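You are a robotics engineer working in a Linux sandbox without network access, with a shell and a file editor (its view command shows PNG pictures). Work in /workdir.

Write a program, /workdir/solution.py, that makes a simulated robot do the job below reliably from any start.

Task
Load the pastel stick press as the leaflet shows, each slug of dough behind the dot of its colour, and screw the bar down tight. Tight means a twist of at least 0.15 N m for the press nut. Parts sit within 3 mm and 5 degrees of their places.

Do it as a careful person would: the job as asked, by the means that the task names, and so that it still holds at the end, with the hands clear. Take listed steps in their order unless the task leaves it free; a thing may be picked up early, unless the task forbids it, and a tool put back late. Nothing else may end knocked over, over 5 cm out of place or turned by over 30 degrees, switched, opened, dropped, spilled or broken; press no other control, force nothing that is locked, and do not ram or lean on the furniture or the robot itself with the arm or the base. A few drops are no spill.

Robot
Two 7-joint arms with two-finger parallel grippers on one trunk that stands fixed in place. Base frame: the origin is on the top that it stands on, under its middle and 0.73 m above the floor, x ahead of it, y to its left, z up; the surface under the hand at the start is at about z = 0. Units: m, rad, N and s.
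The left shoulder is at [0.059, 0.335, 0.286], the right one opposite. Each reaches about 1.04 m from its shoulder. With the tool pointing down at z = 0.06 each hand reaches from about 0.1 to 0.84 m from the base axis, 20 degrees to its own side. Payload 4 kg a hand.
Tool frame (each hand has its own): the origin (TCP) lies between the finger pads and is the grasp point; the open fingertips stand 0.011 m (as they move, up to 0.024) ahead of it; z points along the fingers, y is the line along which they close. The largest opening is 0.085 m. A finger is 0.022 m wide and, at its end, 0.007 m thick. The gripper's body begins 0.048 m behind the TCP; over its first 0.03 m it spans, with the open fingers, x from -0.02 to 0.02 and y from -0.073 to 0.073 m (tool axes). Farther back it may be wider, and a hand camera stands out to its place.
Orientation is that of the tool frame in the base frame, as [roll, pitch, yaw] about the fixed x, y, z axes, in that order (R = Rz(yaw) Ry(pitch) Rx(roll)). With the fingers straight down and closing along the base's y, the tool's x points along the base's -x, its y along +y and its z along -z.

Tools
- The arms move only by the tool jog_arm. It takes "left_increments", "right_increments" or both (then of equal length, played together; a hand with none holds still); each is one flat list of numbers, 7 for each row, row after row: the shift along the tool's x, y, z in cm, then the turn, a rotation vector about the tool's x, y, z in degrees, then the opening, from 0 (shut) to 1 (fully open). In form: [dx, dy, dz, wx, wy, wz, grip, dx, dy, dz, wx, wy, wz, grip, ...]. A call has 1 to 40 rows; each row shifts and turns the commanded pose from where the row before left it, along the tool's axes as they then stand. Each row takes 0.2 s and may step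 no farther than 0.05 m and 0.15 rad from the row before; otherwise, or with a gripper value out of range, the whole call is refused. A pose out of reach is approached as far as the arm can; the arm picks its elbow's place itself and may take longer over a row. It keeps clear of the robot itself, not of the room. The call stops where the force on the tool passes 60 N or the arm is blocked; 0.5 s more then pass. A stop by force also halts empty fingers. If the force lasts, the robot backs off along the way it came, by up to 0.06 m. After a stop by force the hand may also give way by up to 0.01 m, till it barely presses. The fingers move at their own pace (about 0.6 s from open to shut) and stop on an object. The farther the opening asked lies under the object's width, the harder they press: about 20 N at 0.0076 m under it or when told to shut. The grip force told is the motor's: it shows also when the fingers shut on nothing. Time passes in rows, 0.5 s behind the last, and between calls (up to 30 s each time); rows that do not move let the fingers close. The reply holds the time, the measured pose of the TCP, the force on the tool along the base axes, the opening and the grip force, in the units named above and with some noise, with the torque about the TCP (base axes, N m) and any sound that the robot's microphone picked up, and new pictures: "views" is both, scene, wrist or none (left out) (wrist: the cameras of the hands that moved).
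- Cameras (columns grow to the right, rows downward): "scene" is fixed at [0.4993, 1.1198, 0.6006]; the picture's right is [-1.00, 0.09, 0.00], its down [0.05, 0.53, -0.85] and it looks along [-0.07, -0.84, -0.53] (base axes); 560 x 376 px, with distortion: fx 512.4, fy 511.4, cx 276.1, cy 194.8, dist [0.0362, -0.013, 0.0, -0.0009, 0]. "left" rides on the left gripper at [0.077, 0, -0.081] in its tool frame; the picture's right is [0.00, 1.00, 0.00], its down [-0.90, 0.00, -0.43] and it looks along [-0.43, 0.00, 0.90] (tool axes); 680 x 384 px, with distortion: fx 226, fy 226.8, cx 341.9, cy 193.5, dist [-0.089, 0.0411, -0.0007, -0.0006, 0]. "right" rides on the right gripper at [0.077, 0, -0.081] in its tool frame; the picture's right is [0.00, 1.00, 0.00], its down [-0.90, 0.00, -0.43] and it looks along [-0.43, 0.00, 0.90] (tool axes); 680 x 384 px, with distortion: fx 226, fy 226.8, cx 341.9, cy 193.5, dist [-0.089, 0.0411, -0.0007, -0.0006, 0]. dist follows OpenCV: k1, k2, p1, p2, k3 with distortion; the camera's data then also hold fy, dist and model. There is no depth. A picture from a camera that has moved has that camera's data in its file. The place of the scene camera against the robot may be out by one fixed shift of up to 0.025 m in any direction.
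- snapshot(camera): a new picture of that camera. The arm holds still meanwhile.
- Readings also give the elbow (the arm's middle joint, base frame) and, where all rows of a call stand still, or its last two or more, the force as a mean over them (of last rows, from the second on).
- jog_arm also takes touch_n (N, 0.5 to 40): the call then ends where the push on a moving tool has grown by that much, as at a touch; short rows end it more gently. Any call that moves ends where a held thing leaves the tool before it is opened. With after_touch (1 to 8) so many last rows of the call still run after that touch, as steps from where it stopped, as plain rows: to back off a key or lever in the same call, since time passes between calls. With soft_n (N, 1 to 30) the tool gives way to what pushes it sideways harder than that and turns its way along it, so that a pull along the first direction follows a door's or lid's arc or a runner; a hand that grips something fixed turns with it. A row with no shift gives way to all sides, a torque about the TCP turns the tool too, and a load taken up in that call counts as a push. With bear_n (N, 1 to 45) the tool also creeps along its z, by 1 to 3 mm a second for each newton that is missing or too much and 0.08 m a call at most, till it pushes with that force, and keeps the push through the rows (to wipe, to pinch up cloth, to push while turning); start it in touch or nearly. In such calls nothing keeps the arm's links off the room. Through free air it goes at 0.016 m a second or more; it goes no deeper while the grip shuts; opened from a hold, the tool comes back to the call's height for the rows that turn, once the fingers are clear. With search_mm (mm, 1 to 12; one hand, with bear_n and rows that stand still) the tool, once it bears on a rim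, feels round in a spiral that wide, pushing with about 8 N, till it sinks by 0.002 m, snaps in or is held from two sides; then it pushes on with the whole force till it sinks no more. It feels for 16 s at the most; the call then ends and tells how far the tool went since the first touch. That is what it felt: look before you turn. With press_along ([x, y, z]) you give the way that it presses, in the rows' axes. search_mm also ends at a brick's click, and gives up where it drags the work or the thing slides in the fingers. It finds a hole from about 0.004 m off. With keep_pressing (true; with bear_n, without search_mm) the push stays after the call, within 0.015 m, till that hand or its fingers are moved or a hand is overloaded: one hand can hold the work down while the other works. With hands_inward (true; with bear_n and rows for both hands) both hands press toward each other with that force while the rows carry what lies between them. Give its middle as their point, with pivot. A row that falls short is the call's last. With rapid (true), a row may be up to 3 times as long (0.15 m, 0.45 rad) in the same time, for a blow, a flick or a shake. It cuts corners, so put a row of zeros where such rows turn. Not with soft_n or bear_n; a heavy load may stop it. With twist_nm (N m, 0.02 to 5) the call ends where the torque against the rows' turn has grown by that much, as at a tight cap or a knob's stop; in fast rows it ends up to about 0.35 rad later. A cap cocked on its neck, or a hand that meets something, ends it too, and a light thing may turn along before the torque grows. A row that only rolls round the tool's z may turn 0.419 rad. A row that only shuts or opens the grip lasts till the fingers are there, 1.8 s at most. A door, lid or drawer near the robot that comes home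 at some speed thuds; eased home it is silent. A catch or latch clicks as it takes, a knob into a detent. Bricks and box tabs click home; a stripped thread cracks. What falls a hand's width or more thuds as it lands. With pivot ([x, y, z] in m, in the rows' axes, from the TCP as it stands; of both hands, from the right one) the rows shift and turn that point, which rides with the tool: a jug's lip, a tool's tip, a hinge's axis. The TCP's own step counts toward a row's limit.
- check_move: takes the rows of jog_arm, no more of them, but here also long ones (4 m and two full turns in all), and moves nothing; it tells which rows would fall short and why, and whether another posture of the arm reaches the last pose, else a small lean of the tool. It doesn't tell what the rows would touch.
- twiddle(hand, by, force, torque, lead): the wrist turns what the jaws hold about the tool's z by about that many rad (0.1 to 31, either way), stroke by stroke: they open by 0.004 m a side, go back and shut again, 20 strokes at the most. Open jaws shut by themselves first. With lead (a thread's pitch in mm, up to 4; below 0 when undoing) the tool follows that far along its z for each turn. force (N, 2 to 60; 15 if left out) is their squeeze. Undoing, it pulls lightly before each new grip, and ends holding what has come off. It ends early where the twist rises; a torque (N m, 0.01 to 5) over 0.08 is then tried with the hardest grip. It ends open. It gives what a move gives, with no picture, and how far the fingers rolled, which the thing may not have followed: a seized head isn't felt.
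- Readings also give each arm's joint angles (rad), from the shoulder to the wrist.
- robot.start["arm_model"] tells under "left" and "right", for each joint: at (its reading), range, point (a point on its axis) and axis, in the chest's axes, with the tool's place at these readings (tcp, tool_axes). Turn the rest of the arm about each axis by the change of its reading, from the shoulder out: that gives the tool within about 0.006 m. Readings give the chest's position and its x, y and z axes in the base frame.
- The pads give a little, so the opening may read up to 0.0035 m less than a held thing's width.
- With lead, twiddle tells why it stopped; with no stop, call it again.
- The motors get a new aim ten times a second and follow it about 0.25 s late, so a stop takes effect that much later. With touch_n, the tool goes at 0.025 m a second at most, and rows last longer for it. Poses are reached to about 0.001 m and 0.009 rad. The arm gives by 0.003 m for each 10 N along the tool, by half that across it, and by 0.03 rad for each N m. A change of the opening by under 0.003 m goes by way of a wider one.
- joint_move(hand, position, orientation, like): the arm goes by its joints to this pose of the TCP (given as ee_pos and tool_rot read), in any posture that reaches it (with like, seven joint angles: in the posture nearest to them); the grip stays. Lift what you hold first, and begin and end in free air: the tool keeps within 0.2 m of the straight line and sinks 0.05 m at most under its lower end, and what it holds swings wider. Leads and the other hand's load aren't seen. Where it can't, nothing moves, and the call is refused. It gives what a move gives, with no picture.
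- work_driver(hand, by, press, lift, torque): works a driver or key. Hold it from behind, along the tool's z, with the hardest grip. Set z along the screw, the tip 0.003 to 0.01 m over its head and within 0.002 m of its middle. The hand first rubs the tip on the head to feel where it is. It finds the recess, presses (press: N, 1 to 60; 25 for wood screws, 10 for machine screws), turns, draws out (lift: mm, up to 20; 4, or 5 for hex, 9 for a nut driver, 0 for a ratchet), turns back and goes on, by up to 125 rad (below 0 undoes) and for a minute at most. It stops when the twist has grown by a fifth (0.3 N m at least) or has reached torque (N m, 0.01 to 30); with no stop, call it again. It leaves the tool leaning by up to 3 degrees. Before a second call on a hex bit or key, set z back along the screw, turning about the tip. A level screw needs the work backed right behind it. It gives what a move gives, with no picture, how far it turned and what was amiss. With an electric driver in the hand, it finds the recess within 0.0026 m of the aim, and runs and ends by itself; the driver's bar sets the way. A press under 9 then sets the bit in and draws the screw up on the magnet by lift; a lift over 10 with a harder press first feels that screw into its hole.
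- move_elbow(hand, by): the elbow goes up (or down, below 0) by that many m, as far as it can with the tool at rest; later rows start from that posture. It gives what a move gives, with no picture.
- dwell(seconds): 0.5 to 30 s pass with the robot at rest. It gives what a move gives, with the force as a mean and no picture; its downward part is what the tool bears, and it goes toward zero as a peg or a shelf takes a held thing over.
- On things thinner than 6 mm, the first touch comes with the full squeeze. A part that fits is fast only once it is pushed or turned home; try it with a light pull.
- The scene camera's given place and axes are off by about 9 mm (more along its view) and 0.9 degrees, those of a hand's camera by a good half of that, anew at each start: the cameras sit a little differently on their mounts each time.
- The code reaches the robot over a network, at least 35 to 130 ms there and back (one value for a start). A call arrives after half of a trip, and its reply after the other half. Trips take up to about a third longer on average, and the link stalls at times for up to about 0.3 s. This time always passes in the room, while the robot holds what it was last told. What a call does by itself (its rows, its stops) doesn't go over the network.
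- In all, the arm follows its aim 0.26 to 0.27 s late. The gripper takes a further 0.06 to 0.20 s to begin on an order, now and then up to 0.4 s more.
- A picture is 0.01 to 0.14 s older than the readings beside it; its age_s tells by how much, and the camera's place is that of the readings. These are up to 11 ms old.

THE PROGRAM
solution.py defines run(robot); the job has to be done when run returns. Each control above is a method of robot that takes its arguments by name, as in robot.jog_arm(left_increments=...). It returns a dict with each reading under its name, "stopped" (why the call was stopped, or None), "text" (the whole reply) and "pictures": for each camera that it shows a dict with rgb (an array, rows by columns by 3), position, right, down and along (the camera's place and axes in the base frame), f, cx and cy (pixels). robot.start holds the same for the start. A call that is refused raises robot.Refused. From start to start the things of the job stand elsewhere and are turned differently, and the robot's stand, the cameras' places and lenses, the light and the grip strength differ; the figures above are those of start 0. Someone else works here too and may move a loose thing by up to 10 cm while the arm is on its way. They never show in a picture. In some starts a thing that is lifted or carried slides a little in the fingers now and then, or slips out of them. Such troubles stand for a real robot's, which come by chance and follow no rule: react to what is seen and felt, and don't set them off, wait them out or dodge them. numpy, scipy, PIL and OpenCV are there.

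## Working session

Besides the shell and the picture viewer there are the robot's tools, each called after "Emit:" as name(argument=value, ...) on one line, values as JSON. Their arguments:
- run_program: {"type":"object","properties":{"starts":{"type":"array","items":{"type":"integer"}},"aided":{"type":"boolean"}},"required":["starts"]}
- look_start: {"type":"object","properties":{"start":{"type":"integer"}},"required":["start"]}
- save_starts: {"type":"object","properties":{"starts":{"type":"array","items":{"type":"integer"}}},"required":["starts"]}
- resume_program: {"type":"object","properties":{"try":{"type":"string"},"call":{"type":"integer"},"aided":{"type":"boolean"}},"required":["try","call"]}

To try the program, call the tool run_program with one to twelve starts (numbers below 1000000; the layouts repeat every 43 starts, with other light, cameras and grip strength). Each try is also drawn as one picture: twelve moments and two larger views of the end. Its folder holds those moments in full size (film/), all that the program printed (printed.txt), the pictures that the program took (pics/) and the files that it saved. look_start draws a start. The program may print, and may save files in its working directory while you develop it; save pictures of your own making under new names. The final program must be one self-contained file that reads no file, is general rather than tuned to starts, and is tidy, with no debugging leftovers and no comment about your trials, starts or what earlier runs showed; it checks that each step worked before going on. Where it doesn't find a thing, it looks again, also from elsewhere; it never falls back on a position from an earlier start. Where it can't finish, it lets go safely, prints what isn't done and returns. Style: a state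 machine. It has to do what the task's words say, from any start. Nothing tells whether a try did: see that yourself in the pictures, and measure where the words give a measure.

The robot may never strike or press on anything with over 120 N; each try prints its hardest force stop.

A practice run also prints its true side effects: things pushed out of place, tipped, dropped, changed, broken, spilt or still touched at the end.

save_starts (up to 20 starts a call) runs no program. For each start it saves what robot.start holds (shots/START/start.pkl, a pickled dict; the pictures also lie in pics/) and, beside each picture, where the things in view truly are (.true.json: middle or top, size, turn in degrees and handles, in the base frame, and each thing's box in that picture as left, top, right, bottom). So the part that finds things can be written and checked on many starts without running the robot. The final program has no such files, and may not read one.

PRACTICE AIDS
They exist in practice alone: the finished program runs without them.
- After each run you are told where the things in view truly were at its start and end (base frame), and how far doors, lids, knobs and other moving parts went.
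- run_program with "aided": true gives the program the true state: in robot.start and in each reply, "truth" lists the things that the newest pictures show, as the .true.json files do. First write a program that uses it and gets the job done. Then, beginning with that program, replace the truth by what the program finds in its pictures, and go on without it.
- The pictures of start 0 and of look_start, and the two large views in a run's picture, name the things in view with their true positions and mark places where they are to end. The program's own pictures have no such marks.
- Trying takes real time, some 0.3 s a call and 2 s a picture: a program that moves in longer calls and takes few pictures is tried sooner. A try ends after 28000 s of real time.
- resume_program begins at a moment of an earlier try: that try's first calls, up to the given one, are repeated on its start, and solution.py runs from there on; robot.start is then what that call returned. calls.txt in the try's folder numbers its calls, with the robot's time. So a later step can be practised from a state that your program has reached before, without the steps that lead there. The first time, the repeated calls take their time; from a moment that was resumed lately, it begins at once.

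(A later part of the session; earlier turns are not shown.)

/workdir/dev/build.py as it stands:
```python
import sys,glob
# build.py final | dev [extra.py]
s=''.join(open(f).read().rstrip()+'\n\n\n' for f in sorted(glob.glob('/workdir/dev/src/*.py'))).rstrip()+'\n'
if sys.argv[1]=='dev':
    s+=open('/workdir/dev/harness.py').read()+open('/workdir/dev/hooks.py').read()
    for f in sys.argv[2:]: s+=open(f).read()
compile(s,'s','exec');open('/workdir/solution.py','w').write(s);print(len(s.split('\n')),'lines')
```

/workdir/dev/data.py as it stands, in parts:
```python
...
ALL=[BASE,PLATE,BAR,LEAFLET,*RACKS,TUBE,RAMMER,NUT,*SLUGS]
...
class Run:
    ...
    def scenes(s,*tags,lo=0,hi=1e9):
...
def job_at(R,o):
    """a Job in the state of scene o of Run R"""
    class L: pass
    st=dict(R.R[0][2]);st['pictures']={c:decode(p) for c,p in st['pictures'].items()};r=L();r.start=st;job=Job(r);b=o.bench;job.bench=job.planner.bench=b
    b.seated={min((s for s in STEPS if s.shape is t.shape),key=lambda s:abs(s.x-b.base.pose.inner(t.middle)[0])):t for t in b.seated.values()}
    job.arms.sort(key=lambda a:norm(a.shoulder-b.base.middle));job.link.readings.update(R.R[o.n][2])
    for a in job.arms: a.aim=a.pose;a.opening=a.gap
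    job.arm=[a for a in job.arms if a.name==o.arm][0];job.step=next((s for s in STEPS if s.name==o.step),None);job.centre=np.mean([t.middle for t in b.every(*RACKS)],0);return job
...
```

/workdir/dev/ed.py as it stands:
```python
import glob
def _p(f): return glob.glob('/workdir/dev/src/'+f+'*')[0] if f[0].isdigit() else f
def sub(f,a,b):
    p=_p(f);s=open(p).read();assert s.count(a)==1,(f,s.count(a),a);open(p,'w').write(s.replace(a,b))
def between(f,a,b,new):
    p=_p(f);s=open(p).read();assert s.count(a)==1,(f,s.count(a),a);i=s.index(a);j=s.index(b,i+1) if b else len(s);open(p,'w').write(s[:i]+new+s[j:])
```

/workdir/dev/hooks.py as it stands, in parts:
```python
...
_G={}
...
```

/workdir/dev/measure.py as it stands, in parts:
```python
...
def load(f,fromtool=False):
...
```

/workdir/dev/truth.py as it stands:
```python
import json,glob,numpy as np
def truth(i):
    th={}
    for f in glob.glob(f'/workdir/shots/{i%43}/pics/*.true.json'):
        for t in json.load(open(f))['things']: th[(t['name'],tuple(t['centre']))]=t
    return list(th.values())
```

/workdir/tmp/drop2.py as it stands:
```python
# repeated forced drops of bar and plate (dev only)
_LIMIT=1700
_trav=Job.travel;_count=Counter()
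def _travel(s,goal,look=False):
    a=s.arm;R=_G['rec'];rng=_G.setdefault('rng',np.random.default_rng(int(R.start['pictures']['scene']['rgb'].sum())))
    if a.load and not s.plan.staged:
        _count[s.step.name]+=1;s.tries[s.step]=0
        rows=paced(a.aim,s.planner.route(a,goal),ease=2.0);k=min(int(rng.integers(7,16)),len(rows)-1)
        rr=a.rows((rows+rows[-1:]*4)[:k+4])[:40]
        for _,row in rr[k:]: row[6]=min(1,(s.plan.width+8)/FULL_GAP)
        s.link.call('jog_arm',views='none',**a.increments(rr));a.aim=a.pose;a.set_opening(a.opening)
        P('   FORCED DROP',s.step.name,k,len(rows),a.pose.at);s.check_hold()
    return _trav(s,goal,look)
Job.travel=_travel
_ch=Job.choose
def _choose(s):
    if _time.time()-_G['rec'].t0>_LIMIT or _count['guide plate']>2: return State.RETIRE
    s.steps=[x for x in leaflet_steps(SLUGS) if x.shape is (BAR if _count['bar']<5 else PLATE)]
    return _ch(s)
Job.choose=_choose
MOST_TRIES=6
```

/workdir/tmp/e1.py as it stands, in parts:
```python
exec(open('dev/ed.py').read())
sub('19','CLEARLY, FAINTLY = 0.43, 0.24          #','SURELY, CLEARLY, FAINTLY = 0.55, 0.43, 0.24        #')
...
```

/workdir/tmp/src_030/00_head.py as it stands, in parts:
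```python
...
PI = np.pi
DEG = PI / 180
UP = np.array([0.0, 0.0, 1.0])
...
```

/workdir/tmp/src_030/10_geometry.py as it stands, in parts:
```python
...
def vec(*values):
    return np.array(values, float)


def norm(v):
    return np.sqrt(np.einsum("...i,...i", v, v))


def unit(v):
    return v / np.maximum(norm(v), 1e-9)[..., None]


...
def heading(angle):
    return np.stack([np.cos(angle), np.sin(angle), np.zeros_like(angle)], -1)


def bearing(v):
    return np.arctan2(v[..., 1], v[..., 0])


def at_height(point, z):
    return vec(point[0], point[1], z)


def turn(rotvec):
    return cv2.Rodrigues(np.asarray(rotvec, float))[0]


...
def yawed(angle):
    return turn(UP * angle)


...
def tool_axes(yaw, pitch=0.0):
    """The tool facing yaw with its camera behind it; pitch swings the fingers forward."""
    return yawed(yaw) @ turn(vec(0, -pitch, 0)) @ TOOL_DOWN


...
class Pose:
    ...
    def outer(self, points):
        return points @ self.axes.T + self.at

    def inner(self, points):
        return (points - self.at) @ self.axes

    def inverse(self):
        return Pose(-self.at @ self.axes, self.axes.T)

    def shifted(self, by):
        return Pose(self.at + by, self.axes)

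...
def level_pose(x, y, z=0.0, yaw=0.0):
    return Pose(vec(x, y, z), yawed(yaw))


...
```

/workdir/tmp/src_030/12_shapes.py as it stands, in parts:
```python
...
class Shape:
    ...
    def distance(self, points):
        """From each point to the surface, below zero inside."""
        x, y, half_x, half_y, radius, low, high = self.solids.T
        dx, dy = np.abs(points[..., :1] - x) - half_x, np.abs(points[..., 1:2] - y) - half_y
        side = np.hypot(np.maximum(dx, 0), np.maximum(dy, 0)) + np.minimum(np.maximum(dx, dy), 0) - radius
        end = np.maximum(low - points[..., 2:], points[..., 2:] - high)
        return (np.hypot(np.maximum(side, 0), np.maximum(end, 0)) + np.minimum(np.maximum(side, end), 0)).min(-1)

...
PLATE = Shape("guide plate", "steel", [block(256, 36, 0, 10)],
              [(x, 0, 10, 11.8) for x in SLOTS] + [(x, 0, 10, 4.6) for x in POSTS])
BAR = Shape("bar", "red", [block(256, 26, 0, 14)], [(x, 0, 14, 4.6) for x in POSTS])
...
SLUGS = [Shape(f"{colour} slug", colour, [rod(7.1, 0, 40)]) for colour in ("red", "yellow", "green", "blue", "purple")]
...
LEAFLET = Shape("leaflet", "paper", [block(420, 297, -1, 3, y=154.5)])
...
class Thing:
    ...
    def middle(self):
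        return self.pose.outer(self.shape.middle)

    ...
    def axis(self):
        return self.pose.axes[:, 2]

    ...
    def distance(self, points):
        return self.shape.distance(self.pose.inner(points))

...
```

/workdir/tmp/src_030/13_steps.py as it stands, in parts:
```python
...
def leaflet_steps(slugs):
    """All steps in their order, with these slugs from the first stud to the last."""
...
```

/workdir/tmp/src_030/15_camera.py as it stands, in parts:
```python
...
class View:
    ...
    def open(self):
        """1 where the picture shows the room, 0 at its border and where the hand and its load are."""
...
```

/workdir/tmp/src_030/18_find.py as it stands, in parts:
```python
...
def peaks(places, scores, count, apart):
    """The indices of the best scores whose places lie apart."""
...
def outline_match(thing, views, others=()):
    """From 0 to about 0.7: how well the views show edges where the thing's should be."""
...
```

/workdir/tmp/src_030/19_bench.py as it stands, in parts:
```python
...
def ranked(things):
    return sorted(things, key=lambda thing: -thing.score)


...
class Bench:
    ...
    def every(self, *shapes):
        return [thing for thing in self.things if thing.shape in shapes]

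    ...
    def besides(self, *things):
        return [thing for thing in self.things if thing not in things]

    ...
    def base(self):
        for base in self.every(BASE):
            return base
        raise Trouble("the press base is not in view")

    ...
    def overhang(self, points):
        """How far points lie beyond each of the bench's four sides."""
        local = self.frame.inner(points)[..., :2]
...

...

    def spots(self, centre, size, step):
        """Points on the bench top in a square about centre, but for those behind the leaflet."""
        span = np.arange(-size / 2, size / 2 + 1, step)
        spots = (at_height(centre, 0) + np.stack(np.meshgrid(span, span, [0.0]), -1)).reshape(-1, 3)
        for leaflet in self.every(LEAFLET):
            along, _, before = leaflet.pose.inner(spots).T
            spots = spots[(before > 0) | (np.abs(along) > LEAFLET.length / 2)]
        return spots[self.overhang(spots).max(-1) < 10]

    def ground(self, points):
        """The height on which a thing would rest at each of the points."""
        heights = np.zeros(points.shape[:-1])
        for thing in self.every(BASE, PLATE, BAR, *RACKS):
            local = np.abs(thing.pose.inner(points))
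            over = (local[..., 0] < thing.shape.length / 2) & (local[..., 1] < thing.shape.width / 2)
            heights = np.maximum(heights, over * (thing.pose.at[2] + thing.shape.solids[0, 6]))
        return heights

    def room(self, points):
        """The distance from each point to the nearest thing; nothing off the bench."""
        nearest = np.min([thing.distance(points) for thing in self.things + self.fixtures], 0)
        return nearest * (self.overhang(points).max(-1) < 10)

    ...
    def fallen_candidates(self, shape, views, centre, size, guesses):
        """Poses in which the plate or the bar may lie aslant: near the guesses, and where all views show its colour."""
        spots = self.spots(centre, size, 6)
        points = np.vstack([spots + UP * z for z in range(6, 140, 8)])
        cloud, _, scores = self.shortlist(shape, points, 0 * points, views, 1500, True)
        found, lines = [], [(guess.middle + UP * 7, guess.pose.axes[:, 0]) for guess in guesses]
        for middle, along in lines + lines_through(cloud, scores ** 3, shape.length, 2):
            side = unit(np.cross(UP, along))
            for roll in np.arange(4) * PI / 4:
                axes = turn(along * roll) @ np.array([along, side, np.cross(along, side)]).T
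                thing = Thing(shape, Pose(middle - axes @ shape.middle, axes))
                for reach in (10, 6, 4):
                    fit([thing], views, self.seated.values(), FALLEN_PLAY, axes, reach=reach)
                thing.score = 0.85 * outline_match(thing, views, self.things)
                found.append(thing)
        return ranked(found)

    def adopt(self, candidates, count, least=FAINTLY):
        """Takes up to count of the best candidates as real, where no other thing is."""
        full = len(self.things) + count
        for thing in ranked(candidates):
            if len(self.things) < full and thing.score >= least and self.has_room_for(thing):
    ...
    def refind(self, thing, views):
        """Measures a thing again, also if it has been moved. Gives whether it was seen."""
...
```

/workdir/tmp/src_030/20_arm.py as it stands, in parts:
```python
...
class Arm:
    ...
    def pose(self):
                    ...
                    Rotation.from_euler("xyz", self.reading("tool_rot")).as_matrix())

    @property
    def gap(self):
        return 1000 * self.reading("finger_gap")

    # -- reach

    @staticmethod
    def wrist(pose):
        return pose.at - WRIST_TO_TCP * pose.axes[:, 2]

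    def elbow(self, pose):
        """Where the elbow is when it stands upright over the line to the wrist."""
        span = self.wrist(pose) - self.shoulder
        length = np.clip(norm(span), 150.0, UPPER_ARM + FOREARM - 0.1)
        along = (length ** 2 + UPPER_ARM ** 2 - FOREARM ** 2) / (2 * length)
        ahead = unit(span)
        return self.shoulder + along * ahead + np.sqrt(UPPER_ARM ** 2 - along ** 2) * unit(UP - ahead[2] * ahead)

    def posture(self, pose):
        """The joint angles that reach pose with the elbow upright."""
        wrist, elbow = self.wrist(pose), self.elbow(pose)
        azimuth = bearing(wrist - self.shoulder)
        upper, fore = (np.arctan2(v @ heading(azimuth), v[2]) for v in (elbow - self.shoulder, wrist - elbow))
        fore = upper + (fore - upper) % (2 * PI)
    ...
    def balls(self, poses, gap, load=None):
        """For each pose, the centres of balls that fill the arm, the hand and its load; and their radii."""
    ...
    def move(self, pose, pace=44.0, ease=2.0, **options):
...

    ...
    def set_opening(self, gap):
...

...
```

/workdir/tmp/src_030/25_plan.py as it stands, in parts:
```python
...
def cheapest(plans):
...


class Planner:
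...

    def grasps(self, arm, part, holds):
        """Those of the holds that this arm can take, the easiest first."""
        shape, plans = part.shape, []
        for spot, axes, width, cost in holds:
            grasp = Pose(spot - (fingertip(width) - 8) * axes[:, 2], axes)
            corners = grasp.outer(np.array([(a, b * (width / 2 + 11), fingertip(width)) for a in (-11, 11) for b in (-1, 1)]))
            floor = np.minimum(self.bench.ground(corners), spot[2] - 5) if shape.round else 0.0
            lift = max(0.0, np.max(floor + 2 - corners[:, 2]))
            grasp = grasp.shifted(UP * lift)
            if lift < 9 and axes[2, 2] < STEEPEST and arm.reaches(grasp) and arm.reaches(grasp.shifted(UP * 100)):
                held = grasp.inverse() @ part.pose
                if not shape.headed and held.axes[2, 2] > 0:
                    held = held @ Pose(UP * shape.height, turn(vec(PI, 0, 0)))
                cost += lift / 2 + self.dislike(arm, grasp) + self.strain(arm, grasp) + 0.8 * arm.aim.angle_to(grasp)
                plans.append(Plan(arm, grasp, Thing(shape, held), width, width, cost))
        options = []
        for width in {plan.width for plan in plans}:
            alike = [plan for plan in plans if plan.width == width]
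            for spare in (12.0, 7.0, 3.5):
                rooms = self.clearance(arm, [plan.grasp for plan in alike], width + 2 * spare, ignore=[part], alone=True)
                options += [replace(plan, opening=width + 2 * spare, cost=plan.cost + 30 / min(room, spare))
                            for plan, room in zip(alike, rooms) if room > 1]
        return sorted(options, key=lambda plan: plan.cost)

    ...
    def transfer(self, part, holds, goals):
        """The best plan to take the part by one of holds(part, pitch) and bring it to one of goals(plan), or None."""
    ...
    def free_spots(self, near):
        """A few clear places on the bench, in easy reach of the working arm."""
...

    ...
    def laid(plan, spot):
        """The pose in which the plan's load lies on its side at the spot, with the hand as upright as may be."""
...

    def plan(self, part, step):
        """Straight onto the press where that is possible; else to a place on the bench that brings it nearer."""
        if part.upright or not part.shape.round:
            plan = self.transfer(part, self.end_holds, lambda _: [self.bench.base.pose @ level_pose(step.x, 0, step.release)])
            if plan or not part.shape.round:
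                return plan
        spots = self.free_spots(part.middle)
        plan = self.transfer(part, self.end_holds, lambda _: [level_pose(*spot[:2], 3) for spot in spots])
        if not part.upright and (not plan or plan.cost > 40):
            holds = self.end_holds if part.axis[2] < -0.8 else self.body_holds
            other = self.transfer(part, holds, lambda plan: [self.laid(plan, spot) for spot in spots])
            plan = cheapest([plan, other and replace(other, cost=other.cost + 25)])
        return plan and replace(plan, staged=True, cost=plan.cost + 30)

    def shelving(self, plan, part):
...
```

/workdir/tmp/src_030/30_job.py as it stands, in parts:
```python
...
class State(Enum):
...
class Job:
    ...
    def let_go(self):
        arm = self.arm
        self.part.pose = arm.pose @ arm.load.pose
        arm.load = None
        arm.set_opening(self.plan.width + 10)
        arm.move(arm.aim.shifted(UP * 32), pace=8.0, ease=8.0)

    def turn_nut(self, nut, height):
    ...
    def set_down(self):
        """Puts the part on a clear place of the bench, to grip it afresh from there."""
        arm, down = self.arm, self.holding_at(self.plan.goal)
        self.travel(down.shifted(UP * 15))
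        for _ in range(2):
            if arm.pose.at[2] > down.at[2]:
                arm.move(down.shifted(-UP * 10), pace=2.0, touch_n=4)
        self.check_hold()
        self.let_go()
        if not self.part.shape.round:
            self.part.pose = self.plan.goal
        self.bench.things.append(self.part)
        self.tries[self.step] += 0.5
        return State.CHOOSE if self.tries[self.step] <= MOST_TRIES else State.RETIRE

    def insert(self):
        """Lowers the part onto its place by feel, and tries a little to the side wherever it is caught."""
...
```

View /workdir/tmp/a.png

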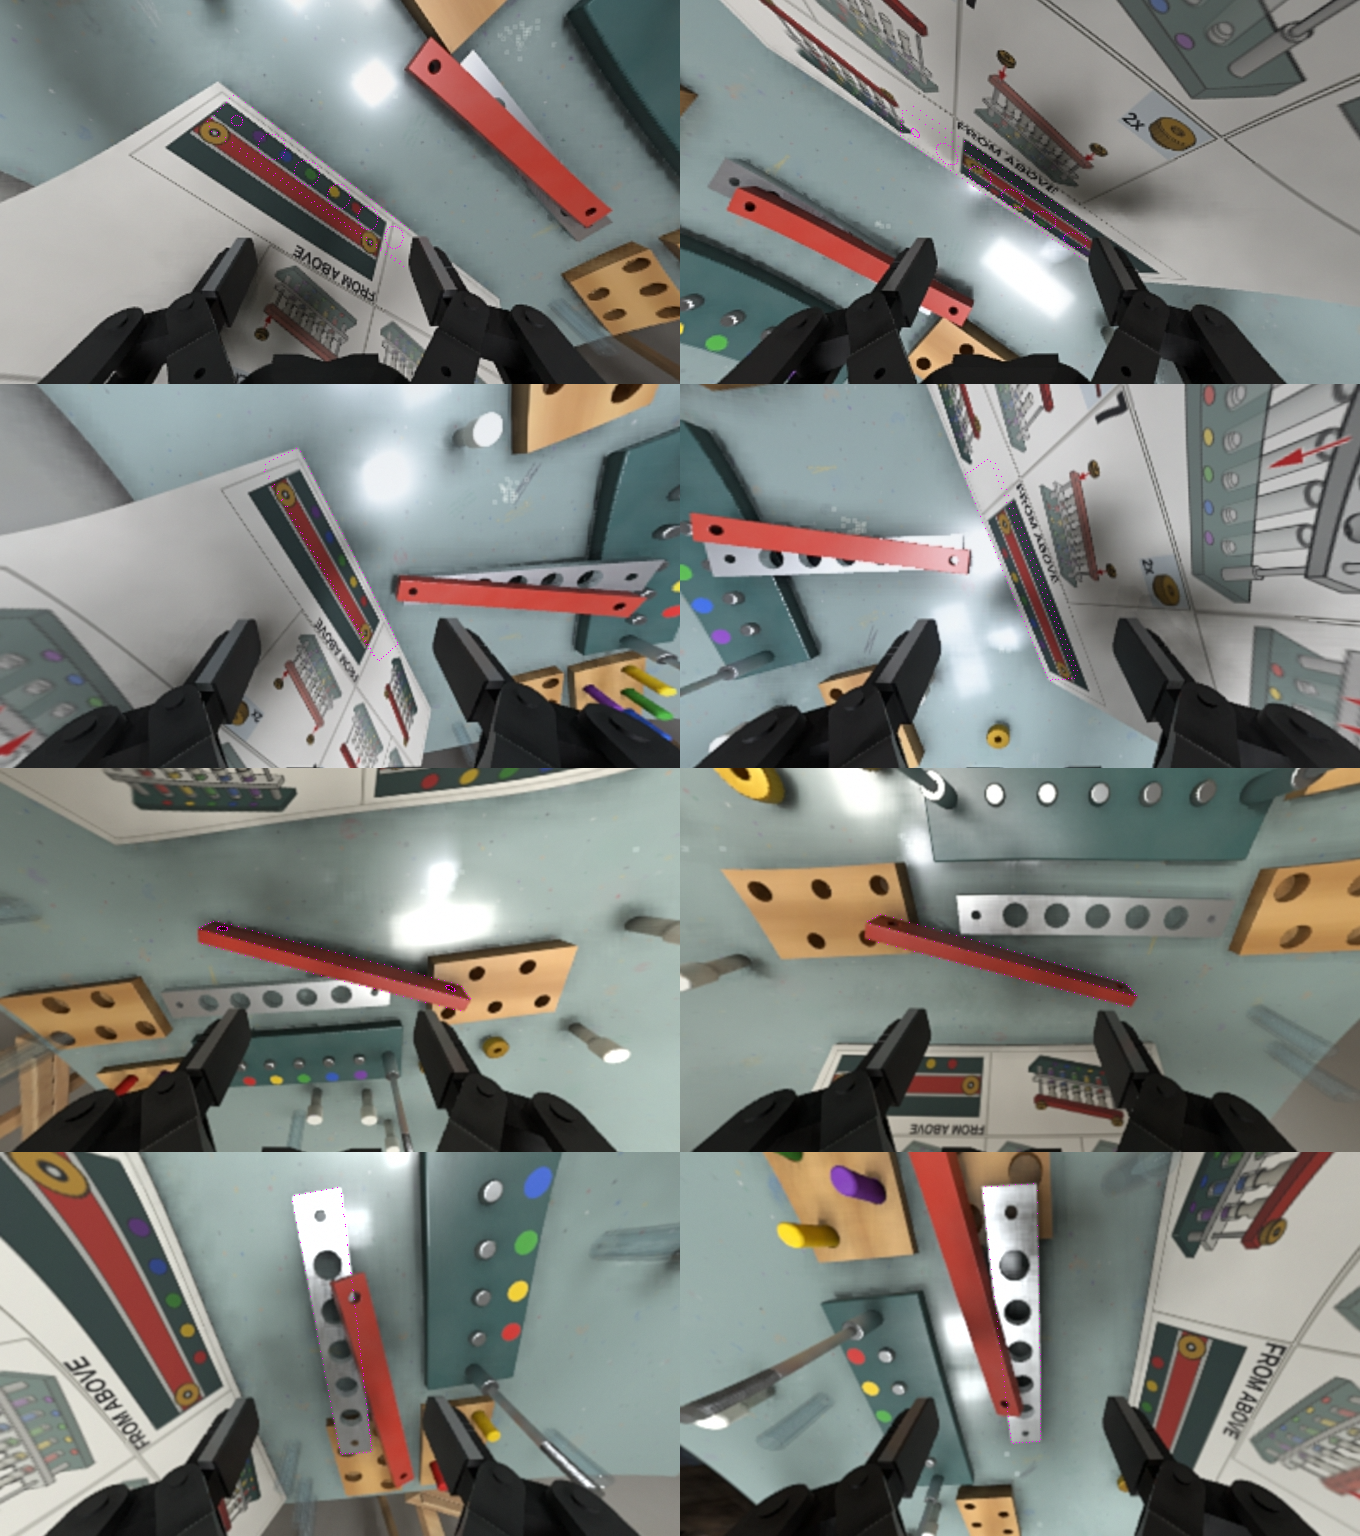

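```bash
cd /workdir; cat > tmp/e.py <<'EOF'
exec(open('dev/ed.py').read())
sub('19','''    def room(self, points):
        """The distance from each point to the nearest thing; nothing off the bench."""
        nearest = np.min([thing.distance(points) for thing in self.things + self.fixtures], 0)''','''    def room(self, points, *ignore):
        """The distance from each point to the nearest thing; nothing off the bench."""
        nearest = np.min([thing.distance(points) for thing in self.besides(*ignore) + self.fixtures], 0)''')
sub('19','''                thing.score = 0.85 * outline_match(thing, views, self.things)
                found.append(thing)
        return ranked(found)
''','''                thing.score = 0.85 * outline_match(thing, views, self.things)
                found.append(thing)
        return ranked(thing for thing in found if not self.is_print(thing))

    def is_print(self, thing):
        """Whether a flat thing lies in the face of the leaflet."""
        return any(np.median(leaflet.distance(thing.balls[:, :3])) < 8 for leaflet in self.every(LEAFLET))
''')
sub('25','''    def grasps(self, arm, part, holds):''','''    @staticmethod
    def edge_holds(part, pitch):
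        """Holds on the upper edge of the plate or the bar, where it does not lie on its face."""
        shape, side = part.shape, np.sign(part.pose.axes[2, 1])
        frame = part.pose.axes @ turn(vec(-side * PI / 2, 0, 0))
        for x in range(-45, 46, 15):
            spot = part.pose.outer(vec(x, side * (shape.width / 2 - 2), shape.height / 2))
            yield from ((spot, frame @ tool_axes(spin, pitch), shape.height, abs(x) / 5) for spin in (0, PI))

    def grasps(self, arm, part, holds):''')
sub('25','''    def plan(self, part, step):
        """Straight onto the press where that is possible; else to a place on the bench that brings it nearer."""
        if part.upright or not part.shape.round:
            plan = self.transfer(part, self.end_holds, lambda _: [self.bench.base.pose @ level_pose(step.x, 0, step.release)])
            if plan or not part.shape.round:
                return plan
        spots = self.free_spots(part.middle)
        plan = self.transfer(part, self.end_holds, lambda _: [level_pose(*spot[:2], 3) for spot in spots])
        if not part.upright and (not plan or plan.cost > 40):
            holds = self.end_holds if part.axis[2] < -0.8 else self.body_holds
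            other = self.transfer(part, holds, lambda plan: [self.laid(plan, spot) for spot in spots])
            plan = cheapest([plan, other and replace(other, cost=other.cost + 25)])
        return plan and replace(plan, staged=True, cost=plan.cost + 30)
''','''    def standing_up(self, part):
        """A plan to stand a round part on a clear place, or to lay it there so that it can be stood up next."""
        spots = self.free_spots(part.middle)
        plan = self.transfer(part, self.end_holds, lambda _: [level_pose(*spot[:2], 3) for spot in spots])
        if not part.upright and (not plan or plan.cost > 40):
            holds = self.end_holds if part.axis[2] < -0.8 else self.body_holds
            other = self.transfer(part, holds, lambda plan: [self.laid(plan, spot) for spot in spots])
            plan = cheapest([plan, other and replace(other, cost=other.cost + 25)])
        return plan

    def laying_flat(self, part):
        """A plan to set the plate or the bar on a clear strip, leaning so far that it settles on its face."""
        shape, goals = part.shape, []
        spots = self.bench.spots(part.middle, 300, 15)
        for yaw in bearing(part.pose.axes[:, 0]), bearing(self.bench.base.pose.axes[:, 0]):
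            strips = spots[:, None] + np.outer(np.linspace(-0.5, 0.5, 17), shape.length * heading(yaw)) + UP * 8
            merit = 40 + np.minimum(self.bench.room(strips, part).min(1), 45) - norm(spots - part.middle) / 20
            for spot in spots[peaks(spots, merit * (merit > 45), 2, 50)]:
                for roll in vec(-52, 52) * DEG:
                    axes = yawed(yaw) @ turn(vec(roll, 0, 0))
                    for axes in axes, axes @ turn(vec(PI, 0, 0)):
                        goals.append(Pose(spot + UP * (shape.width / 2 + 3) - axes @ shape.middle, axes))
        return self.transfer(part, self.edge_holds, lambda _: goals)

    def plan(self, part, step):
        """Straight onto the press where that is possible; else to a place on the bench that brings it nearer."""
        seat = self.bench.base.pose @ level_pose(step.x, 0, step.release)
        if (part.upright or not part.shape.round) and (plan := self.transfer(part, self.end_holds, lambda _: [seat])):
            return plan
        plan = self.standing_up(part) if part.shape.round else self.laying_flat(part)
        return plan and replace(plan, staged=True, cost=plan.cost + 30)
''')
sub('30','''        arm.set_opening(self.plan.width + 10)
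        arm.move(arm.aim.shifted(UP * 32), pace=8.0, ease=8.0)''','''        arm.set_opening(self.plan.width + 10)
        closing = arm.aim.axes[:, 1]
        arm.move(arm.aim.shifted(32 * unit(UP - closing[2] * closing)), pace=8.0, ease=8.0)''')
sub('30','''        if not self.part.shape.round:
            self.part.pose = self.plan.goal
''','''        if not self.part.shape.round:
            self.part.pose = level_pose(*self.part.middle[:2], 0, bearing(self.part.pose.axes[:, 0]))
''')
EOF
python3 tmp/e.py; grep -n "def peaks" -A14 dev/src/1[78]*.py; cat dev/lib.py | head -12
cat > tmp/a.py <<'EOF'
import sys,time;sys.path.insert(0,'dev')
from data import *
for n,lo,hi in (('031_start12',100,250),('031_start3',290,345),('031_start29',240,310),('031_start25',205,222)):
    R=Run(n)
    for o in R.scenes('refind',lo=lo,hi=hi):
        if o.part.shape not in (PLATE,BAR): continue
        job=job_at(R,o);was=o.part.middle;pr=o.bench.is_print(o.part);ok=o.bench.refind(o.part,o.views);t=time.time();p=job.planner.plan(o.part,job.step)
        print(n,o.n,was,pr,ok,o.part.middle,round(o.part.score,2),p and (p.arm.name,p.grasp.at,p.grasp.axes[:,2],p.goal.outer(o.part.shape.middle),(p.goal@p.load.pose.inverse()).axes[:,2],round(p.cost),p.staged),round(time.time()-t,1))
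EOF
python3 tmp/a.py
```

```text
dev/src/18_find.py:134:def peaks(places, scores, count, apart):
dev/src/18_find.py-135-    """The indices of the best scores whose places lie apart."""
dev/src/18_find.py-136-    scores, chosen = scores.copy(), []
dev/src/18_find.py-137-    while len(chosen) < count and scores.max(initial=0) > 0:
dev/src/18_find.py-138-        chosen.append(scores.argmax())
dev/src/18_find.py-139-        scores[norm(places - places[chosen[-1]]) < apart] = 0
dev/src/18_find.py-140-    return chosen
dev/src/18_find.py-141-
dev/src/18_find.py-142-
dev/src/18_find.py-143-def climb(shape, middles, axes, views, screens, loose):
dev/src/18_find.py-144-    """Round parts at the best-looking places near these; only loose ones may rise and tilt."""
dev/src/18_find.py-145-    dice, each = np.random.default_rng(0), np.arange(len(middles))
dev/src/18_find.py-146-    for size in (4, 3, 3, 2, 1, 0.5) if loose else (2, 0.7):
dev/src/18_find.py-147-        steps = dice.normal(0, size, (160 if loose else 40, 6)) * (1, 1, loose, loose, loose, loose)
dev/src/18_find.py-148-        steps[0] = 0
import glob,pickle,sys,time,os
sys.path.insert(0,'/workdir/dev')
for _f in sorted(glob.glob('/workdir/dev/src/*.py')): exec(compile(open(_f).read(),_f,'exec'),globals())
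from truth import truth
STEPS=leaflet_steps(SLUGS)
np.set_printoptions(suppress=True,linewidth=200,precision=2)
def shot(i): return pickle.load(open(f'/workdir/shots/{i}/start.pkl','rb'))
def records(d):
    d=glob.glob(f'/workdir/runs/{d}')[0];last={}
    for f in sorted(glob.glob(d+'/rec*.pkl'),key=lambda s:(len(s),s)):
        f=open(f,'rb')
        while True:
031_start12 110 [515.65 261.07  23.97] False True [515.43 261.39  24.1 ] 0.64 ('left', array([517.45, 262.87,  51.34]), array([-0.07, -0.05, -1.  ]), array([552.95, 223.31,  16.  ]), array([ 0.42, -0.45, -0.79]), 41, True) 0.3
031_start12 136 [515.84 261.15  24.19] False True [515.54 261.52  24.08] 0.64 ('left', array([517.67, 262.71,  51.33]), array([-0.08, -0.04, -1.  ]), array([553.04, 223.43,  16.  ]), array([ 0.42, -0.45, -0.79]), 40, True) 0.3
031_start12 162 [515.58 260.89  23.97] False True [515.74 261.57  24.34] 0.64 ('left', array([517.83, 262.9 ,  51.59]), array([-0.08, -0.05, -1.  ]), array([553.26, 223.5 ,  16.  ]), array([ 0.42, -0.45, -0.79]), 41, True) 0.3
031_start12 189 [515.93 261.1   24.01] False True [515.2  261.63  24.34] 0.63 ('left', array([517.29, 262.84,  51.59]), array([-0.08, -0.04, -1.  ]), array([552.72, 223.55,  16.  ]), array([ 0.42, -0.45, -0.79]), 40, True) 0.3
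031_start12 216 [515.91 260.93  24.08] False True [515.   261.41  24.37] 0.62 ('left', array([517.15, 262.49,  51.62]), array([-0.08, -0.04, -1.  ]), array([552.51, 223.33,  16.  ]), array([ 0.42, -0.45, -0.79]), 41, True) 0.4
031_start12 242 [515.56 260.86  24.03] False True [515.52 261.37  24.25] 0.64 ('left', array([517.47, 262.91,  51.5 ]), array([-0.07, -0.06, -1.  ]), array([553.03, 223.29,  16.  ]), array([ 0.42, -0.45, -0.79]), 40, True) 0.3
031_start3 313 [ 258.51 -558.49   16.1 ] True True [ 259.17 -559.26   15.04] 0.57 None 0.2
031_start3 340 [ 254.26 -559.46   11.41] False True [ 256.37 -557.79   12.56] 0.61 None 0.2
031_start29 255 [617.   182.63  10.51] False True [614.6  180.33  11.03] 0.6 None 0.1
031_start29 282 [612.64 177.97  10.98] False True [734.2  333.68   5.  ] 0.52 None 0.2
031_start29 309 [620.73 188.41  13.73] True True [620.52 189.55  13.97] 0.53 None 0.1
031_start25 221 [523.45 305.01  13.34] False True [523.57 304.88  13.83] 0.64 None 0.2
```

```bash
cd /workdir; cat > tmp/a.py <<'EOF'
import sys,time;sys.path.insert(0,'dev')
from data import *
for n in sorted(os.path.basename(d) for d in glob.glob('runs/03[01]_*')):
    f=open(f'runs/{n}/snap.pkl','rb');seen=set()
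    while True:
        try: d=pickle.load(f)
        except Exception: break
        T=[Thing(ALL[t[0]],Pose(t[1],t[2]),t[3]) for t in d['things']]
        L=[t for t in T if t.shape is LEAFLET]
        for t in T:
            if t.shape in (PLATE,BAR) and L:
                p=L[0].pose.inner(t.middle)
                if p[2]<70: seen.add((t.shape.name[:3],)+tuple(int(x) for x in p.round()))
    print(n,sorted(seen)[:9])
EOF
python3 tmp/a.py
```

```text
030_start113 [('bar', -24, -30, 66), ('bar', -24, -30, 67)]
030_start114 []
030_start118 []
030_start121 []
030_start125 []
030_start127 [('bar', 49, -24, 56), ('bar', 49, -23, 53), ('bar', 50, -24, 56)]
030_start128 [('bar', -18, -9, 30), ('bar', -17, -9, 30)]
030_start99 []
031_start0 [('bar', -49, -18, 45), ('gui', -83, 21, -8)]
031_start12 [('bar', -109, -21, 51), ('bar', -108, -21, 51)]
031_start14 [('gui', 71, 20, -15)]
031_start18 [('bar', 7, -19, 47), ('gui', 63, 20, -11)]
031_start25 [('bar', 101, -26, 59), ('bar', 101, -26, 60)]
031_start29 [('gui', 66, 34, -5), ('gui', 72, 21, -9), ('gui', 79, 18, -11), ('gui', 82, 19, -10), ('gui', 82, 36, -4), ('gui', 85, 19, -10)]
031_start3 [('gui', -83, 94, -146), ('gui', 65, 22, -7), ('gui', 66, 22, -7), ('gui', 68, 20, -9), ('gui', 69, 20, -12), ('gui', 90, 19, -15)]
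031_start7 [('bar', 18, -28, 63)]
```

```bash
cd /workdir; cat > tmp/e.py <<'EOF'
exec(open('dev/ed.py').read())
sub('19','''        return ranked(thing for thing in found if not self.is_print(thing))

    def is_print(self, thing):
        """Whether a flat thing lies in the face of the leaflet."""
        return any(np.median(leaflet.distance(thing.balls[:, :3])) < 8 for leaflet in self.every(LEAFLET))
''','''        return ranked(thing for thing in found if self.before_leaflet(thing.middle, 8))
''')
between('19','    def spots(self, centre, size, step):','    def ground(','''    def before_leaflet(self, points, by=0.0):
        """Which of the points are neither in the leaflet's print nor behind it."""
        for leaflet in self.every(LEAFLET):
            along, _, before = leaflet.pose.inner(points).T
            return (before > by) | (np.abs(along) > LEAFLET.length / 2)
        return True

    def spots(self, centre, size, step):
        """Points on the bench top in a square about centre, but for those behind the leaflet."""
        span = np.arange(-size / 2, size / 2 + 1, step)
        spots = (at_height(centre, 0) + np.stack(np.meshgrid(span, span, [0.0]), -1)).reshape(-1, 3)
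        return spots[self.before_leaflet(spots) & (self.overhang(spots).max(-1) < 10)]

''')
sub('19','''            thing.score = 0.85 * outline_match(thing, views, self.things)
        return things
''','''            thing.score = 0.85 * outline_match(thing, views, self.things)
        return [thing for thing in things if self.before_leaflet(thing.middle, 8)]
''')
sub('tmp/drop2.py','''    if _time.time()-_G['rec'].t0>_LIMIT or _count['guide plate']>2: return State.RETIRE
    s.steps=[x for x in leaflet_steps(SLUGS) if x.shape is (BAR if _count['bar']<5 else PLATE)]
''','''    if _time.time()-_G['rec'].t0>_LIMIT: return State.RETIRE
    only=norm(s.bench.base.pose.at-vec(470,403,0))<6
    s.steps=[x for x in leaflet_steps(SLUGS) if x.shape is BAR or x.shape is PLATE and not only]
''')
sub('tmp/drop2.py','''    if a.load and not s.plan.staged:
''','''    if a.load and not s.plan.staged and (s.step.shape is BAR or _count[s.step.name]<4):
''')
sub('tmp/drop2.py','_LIMIT=1700','_LIMIT=2400')
EOF
python3 tmp/e.py; python3 dev/build.py dev tmp/drop2.py
```

```text
2249 lines
```

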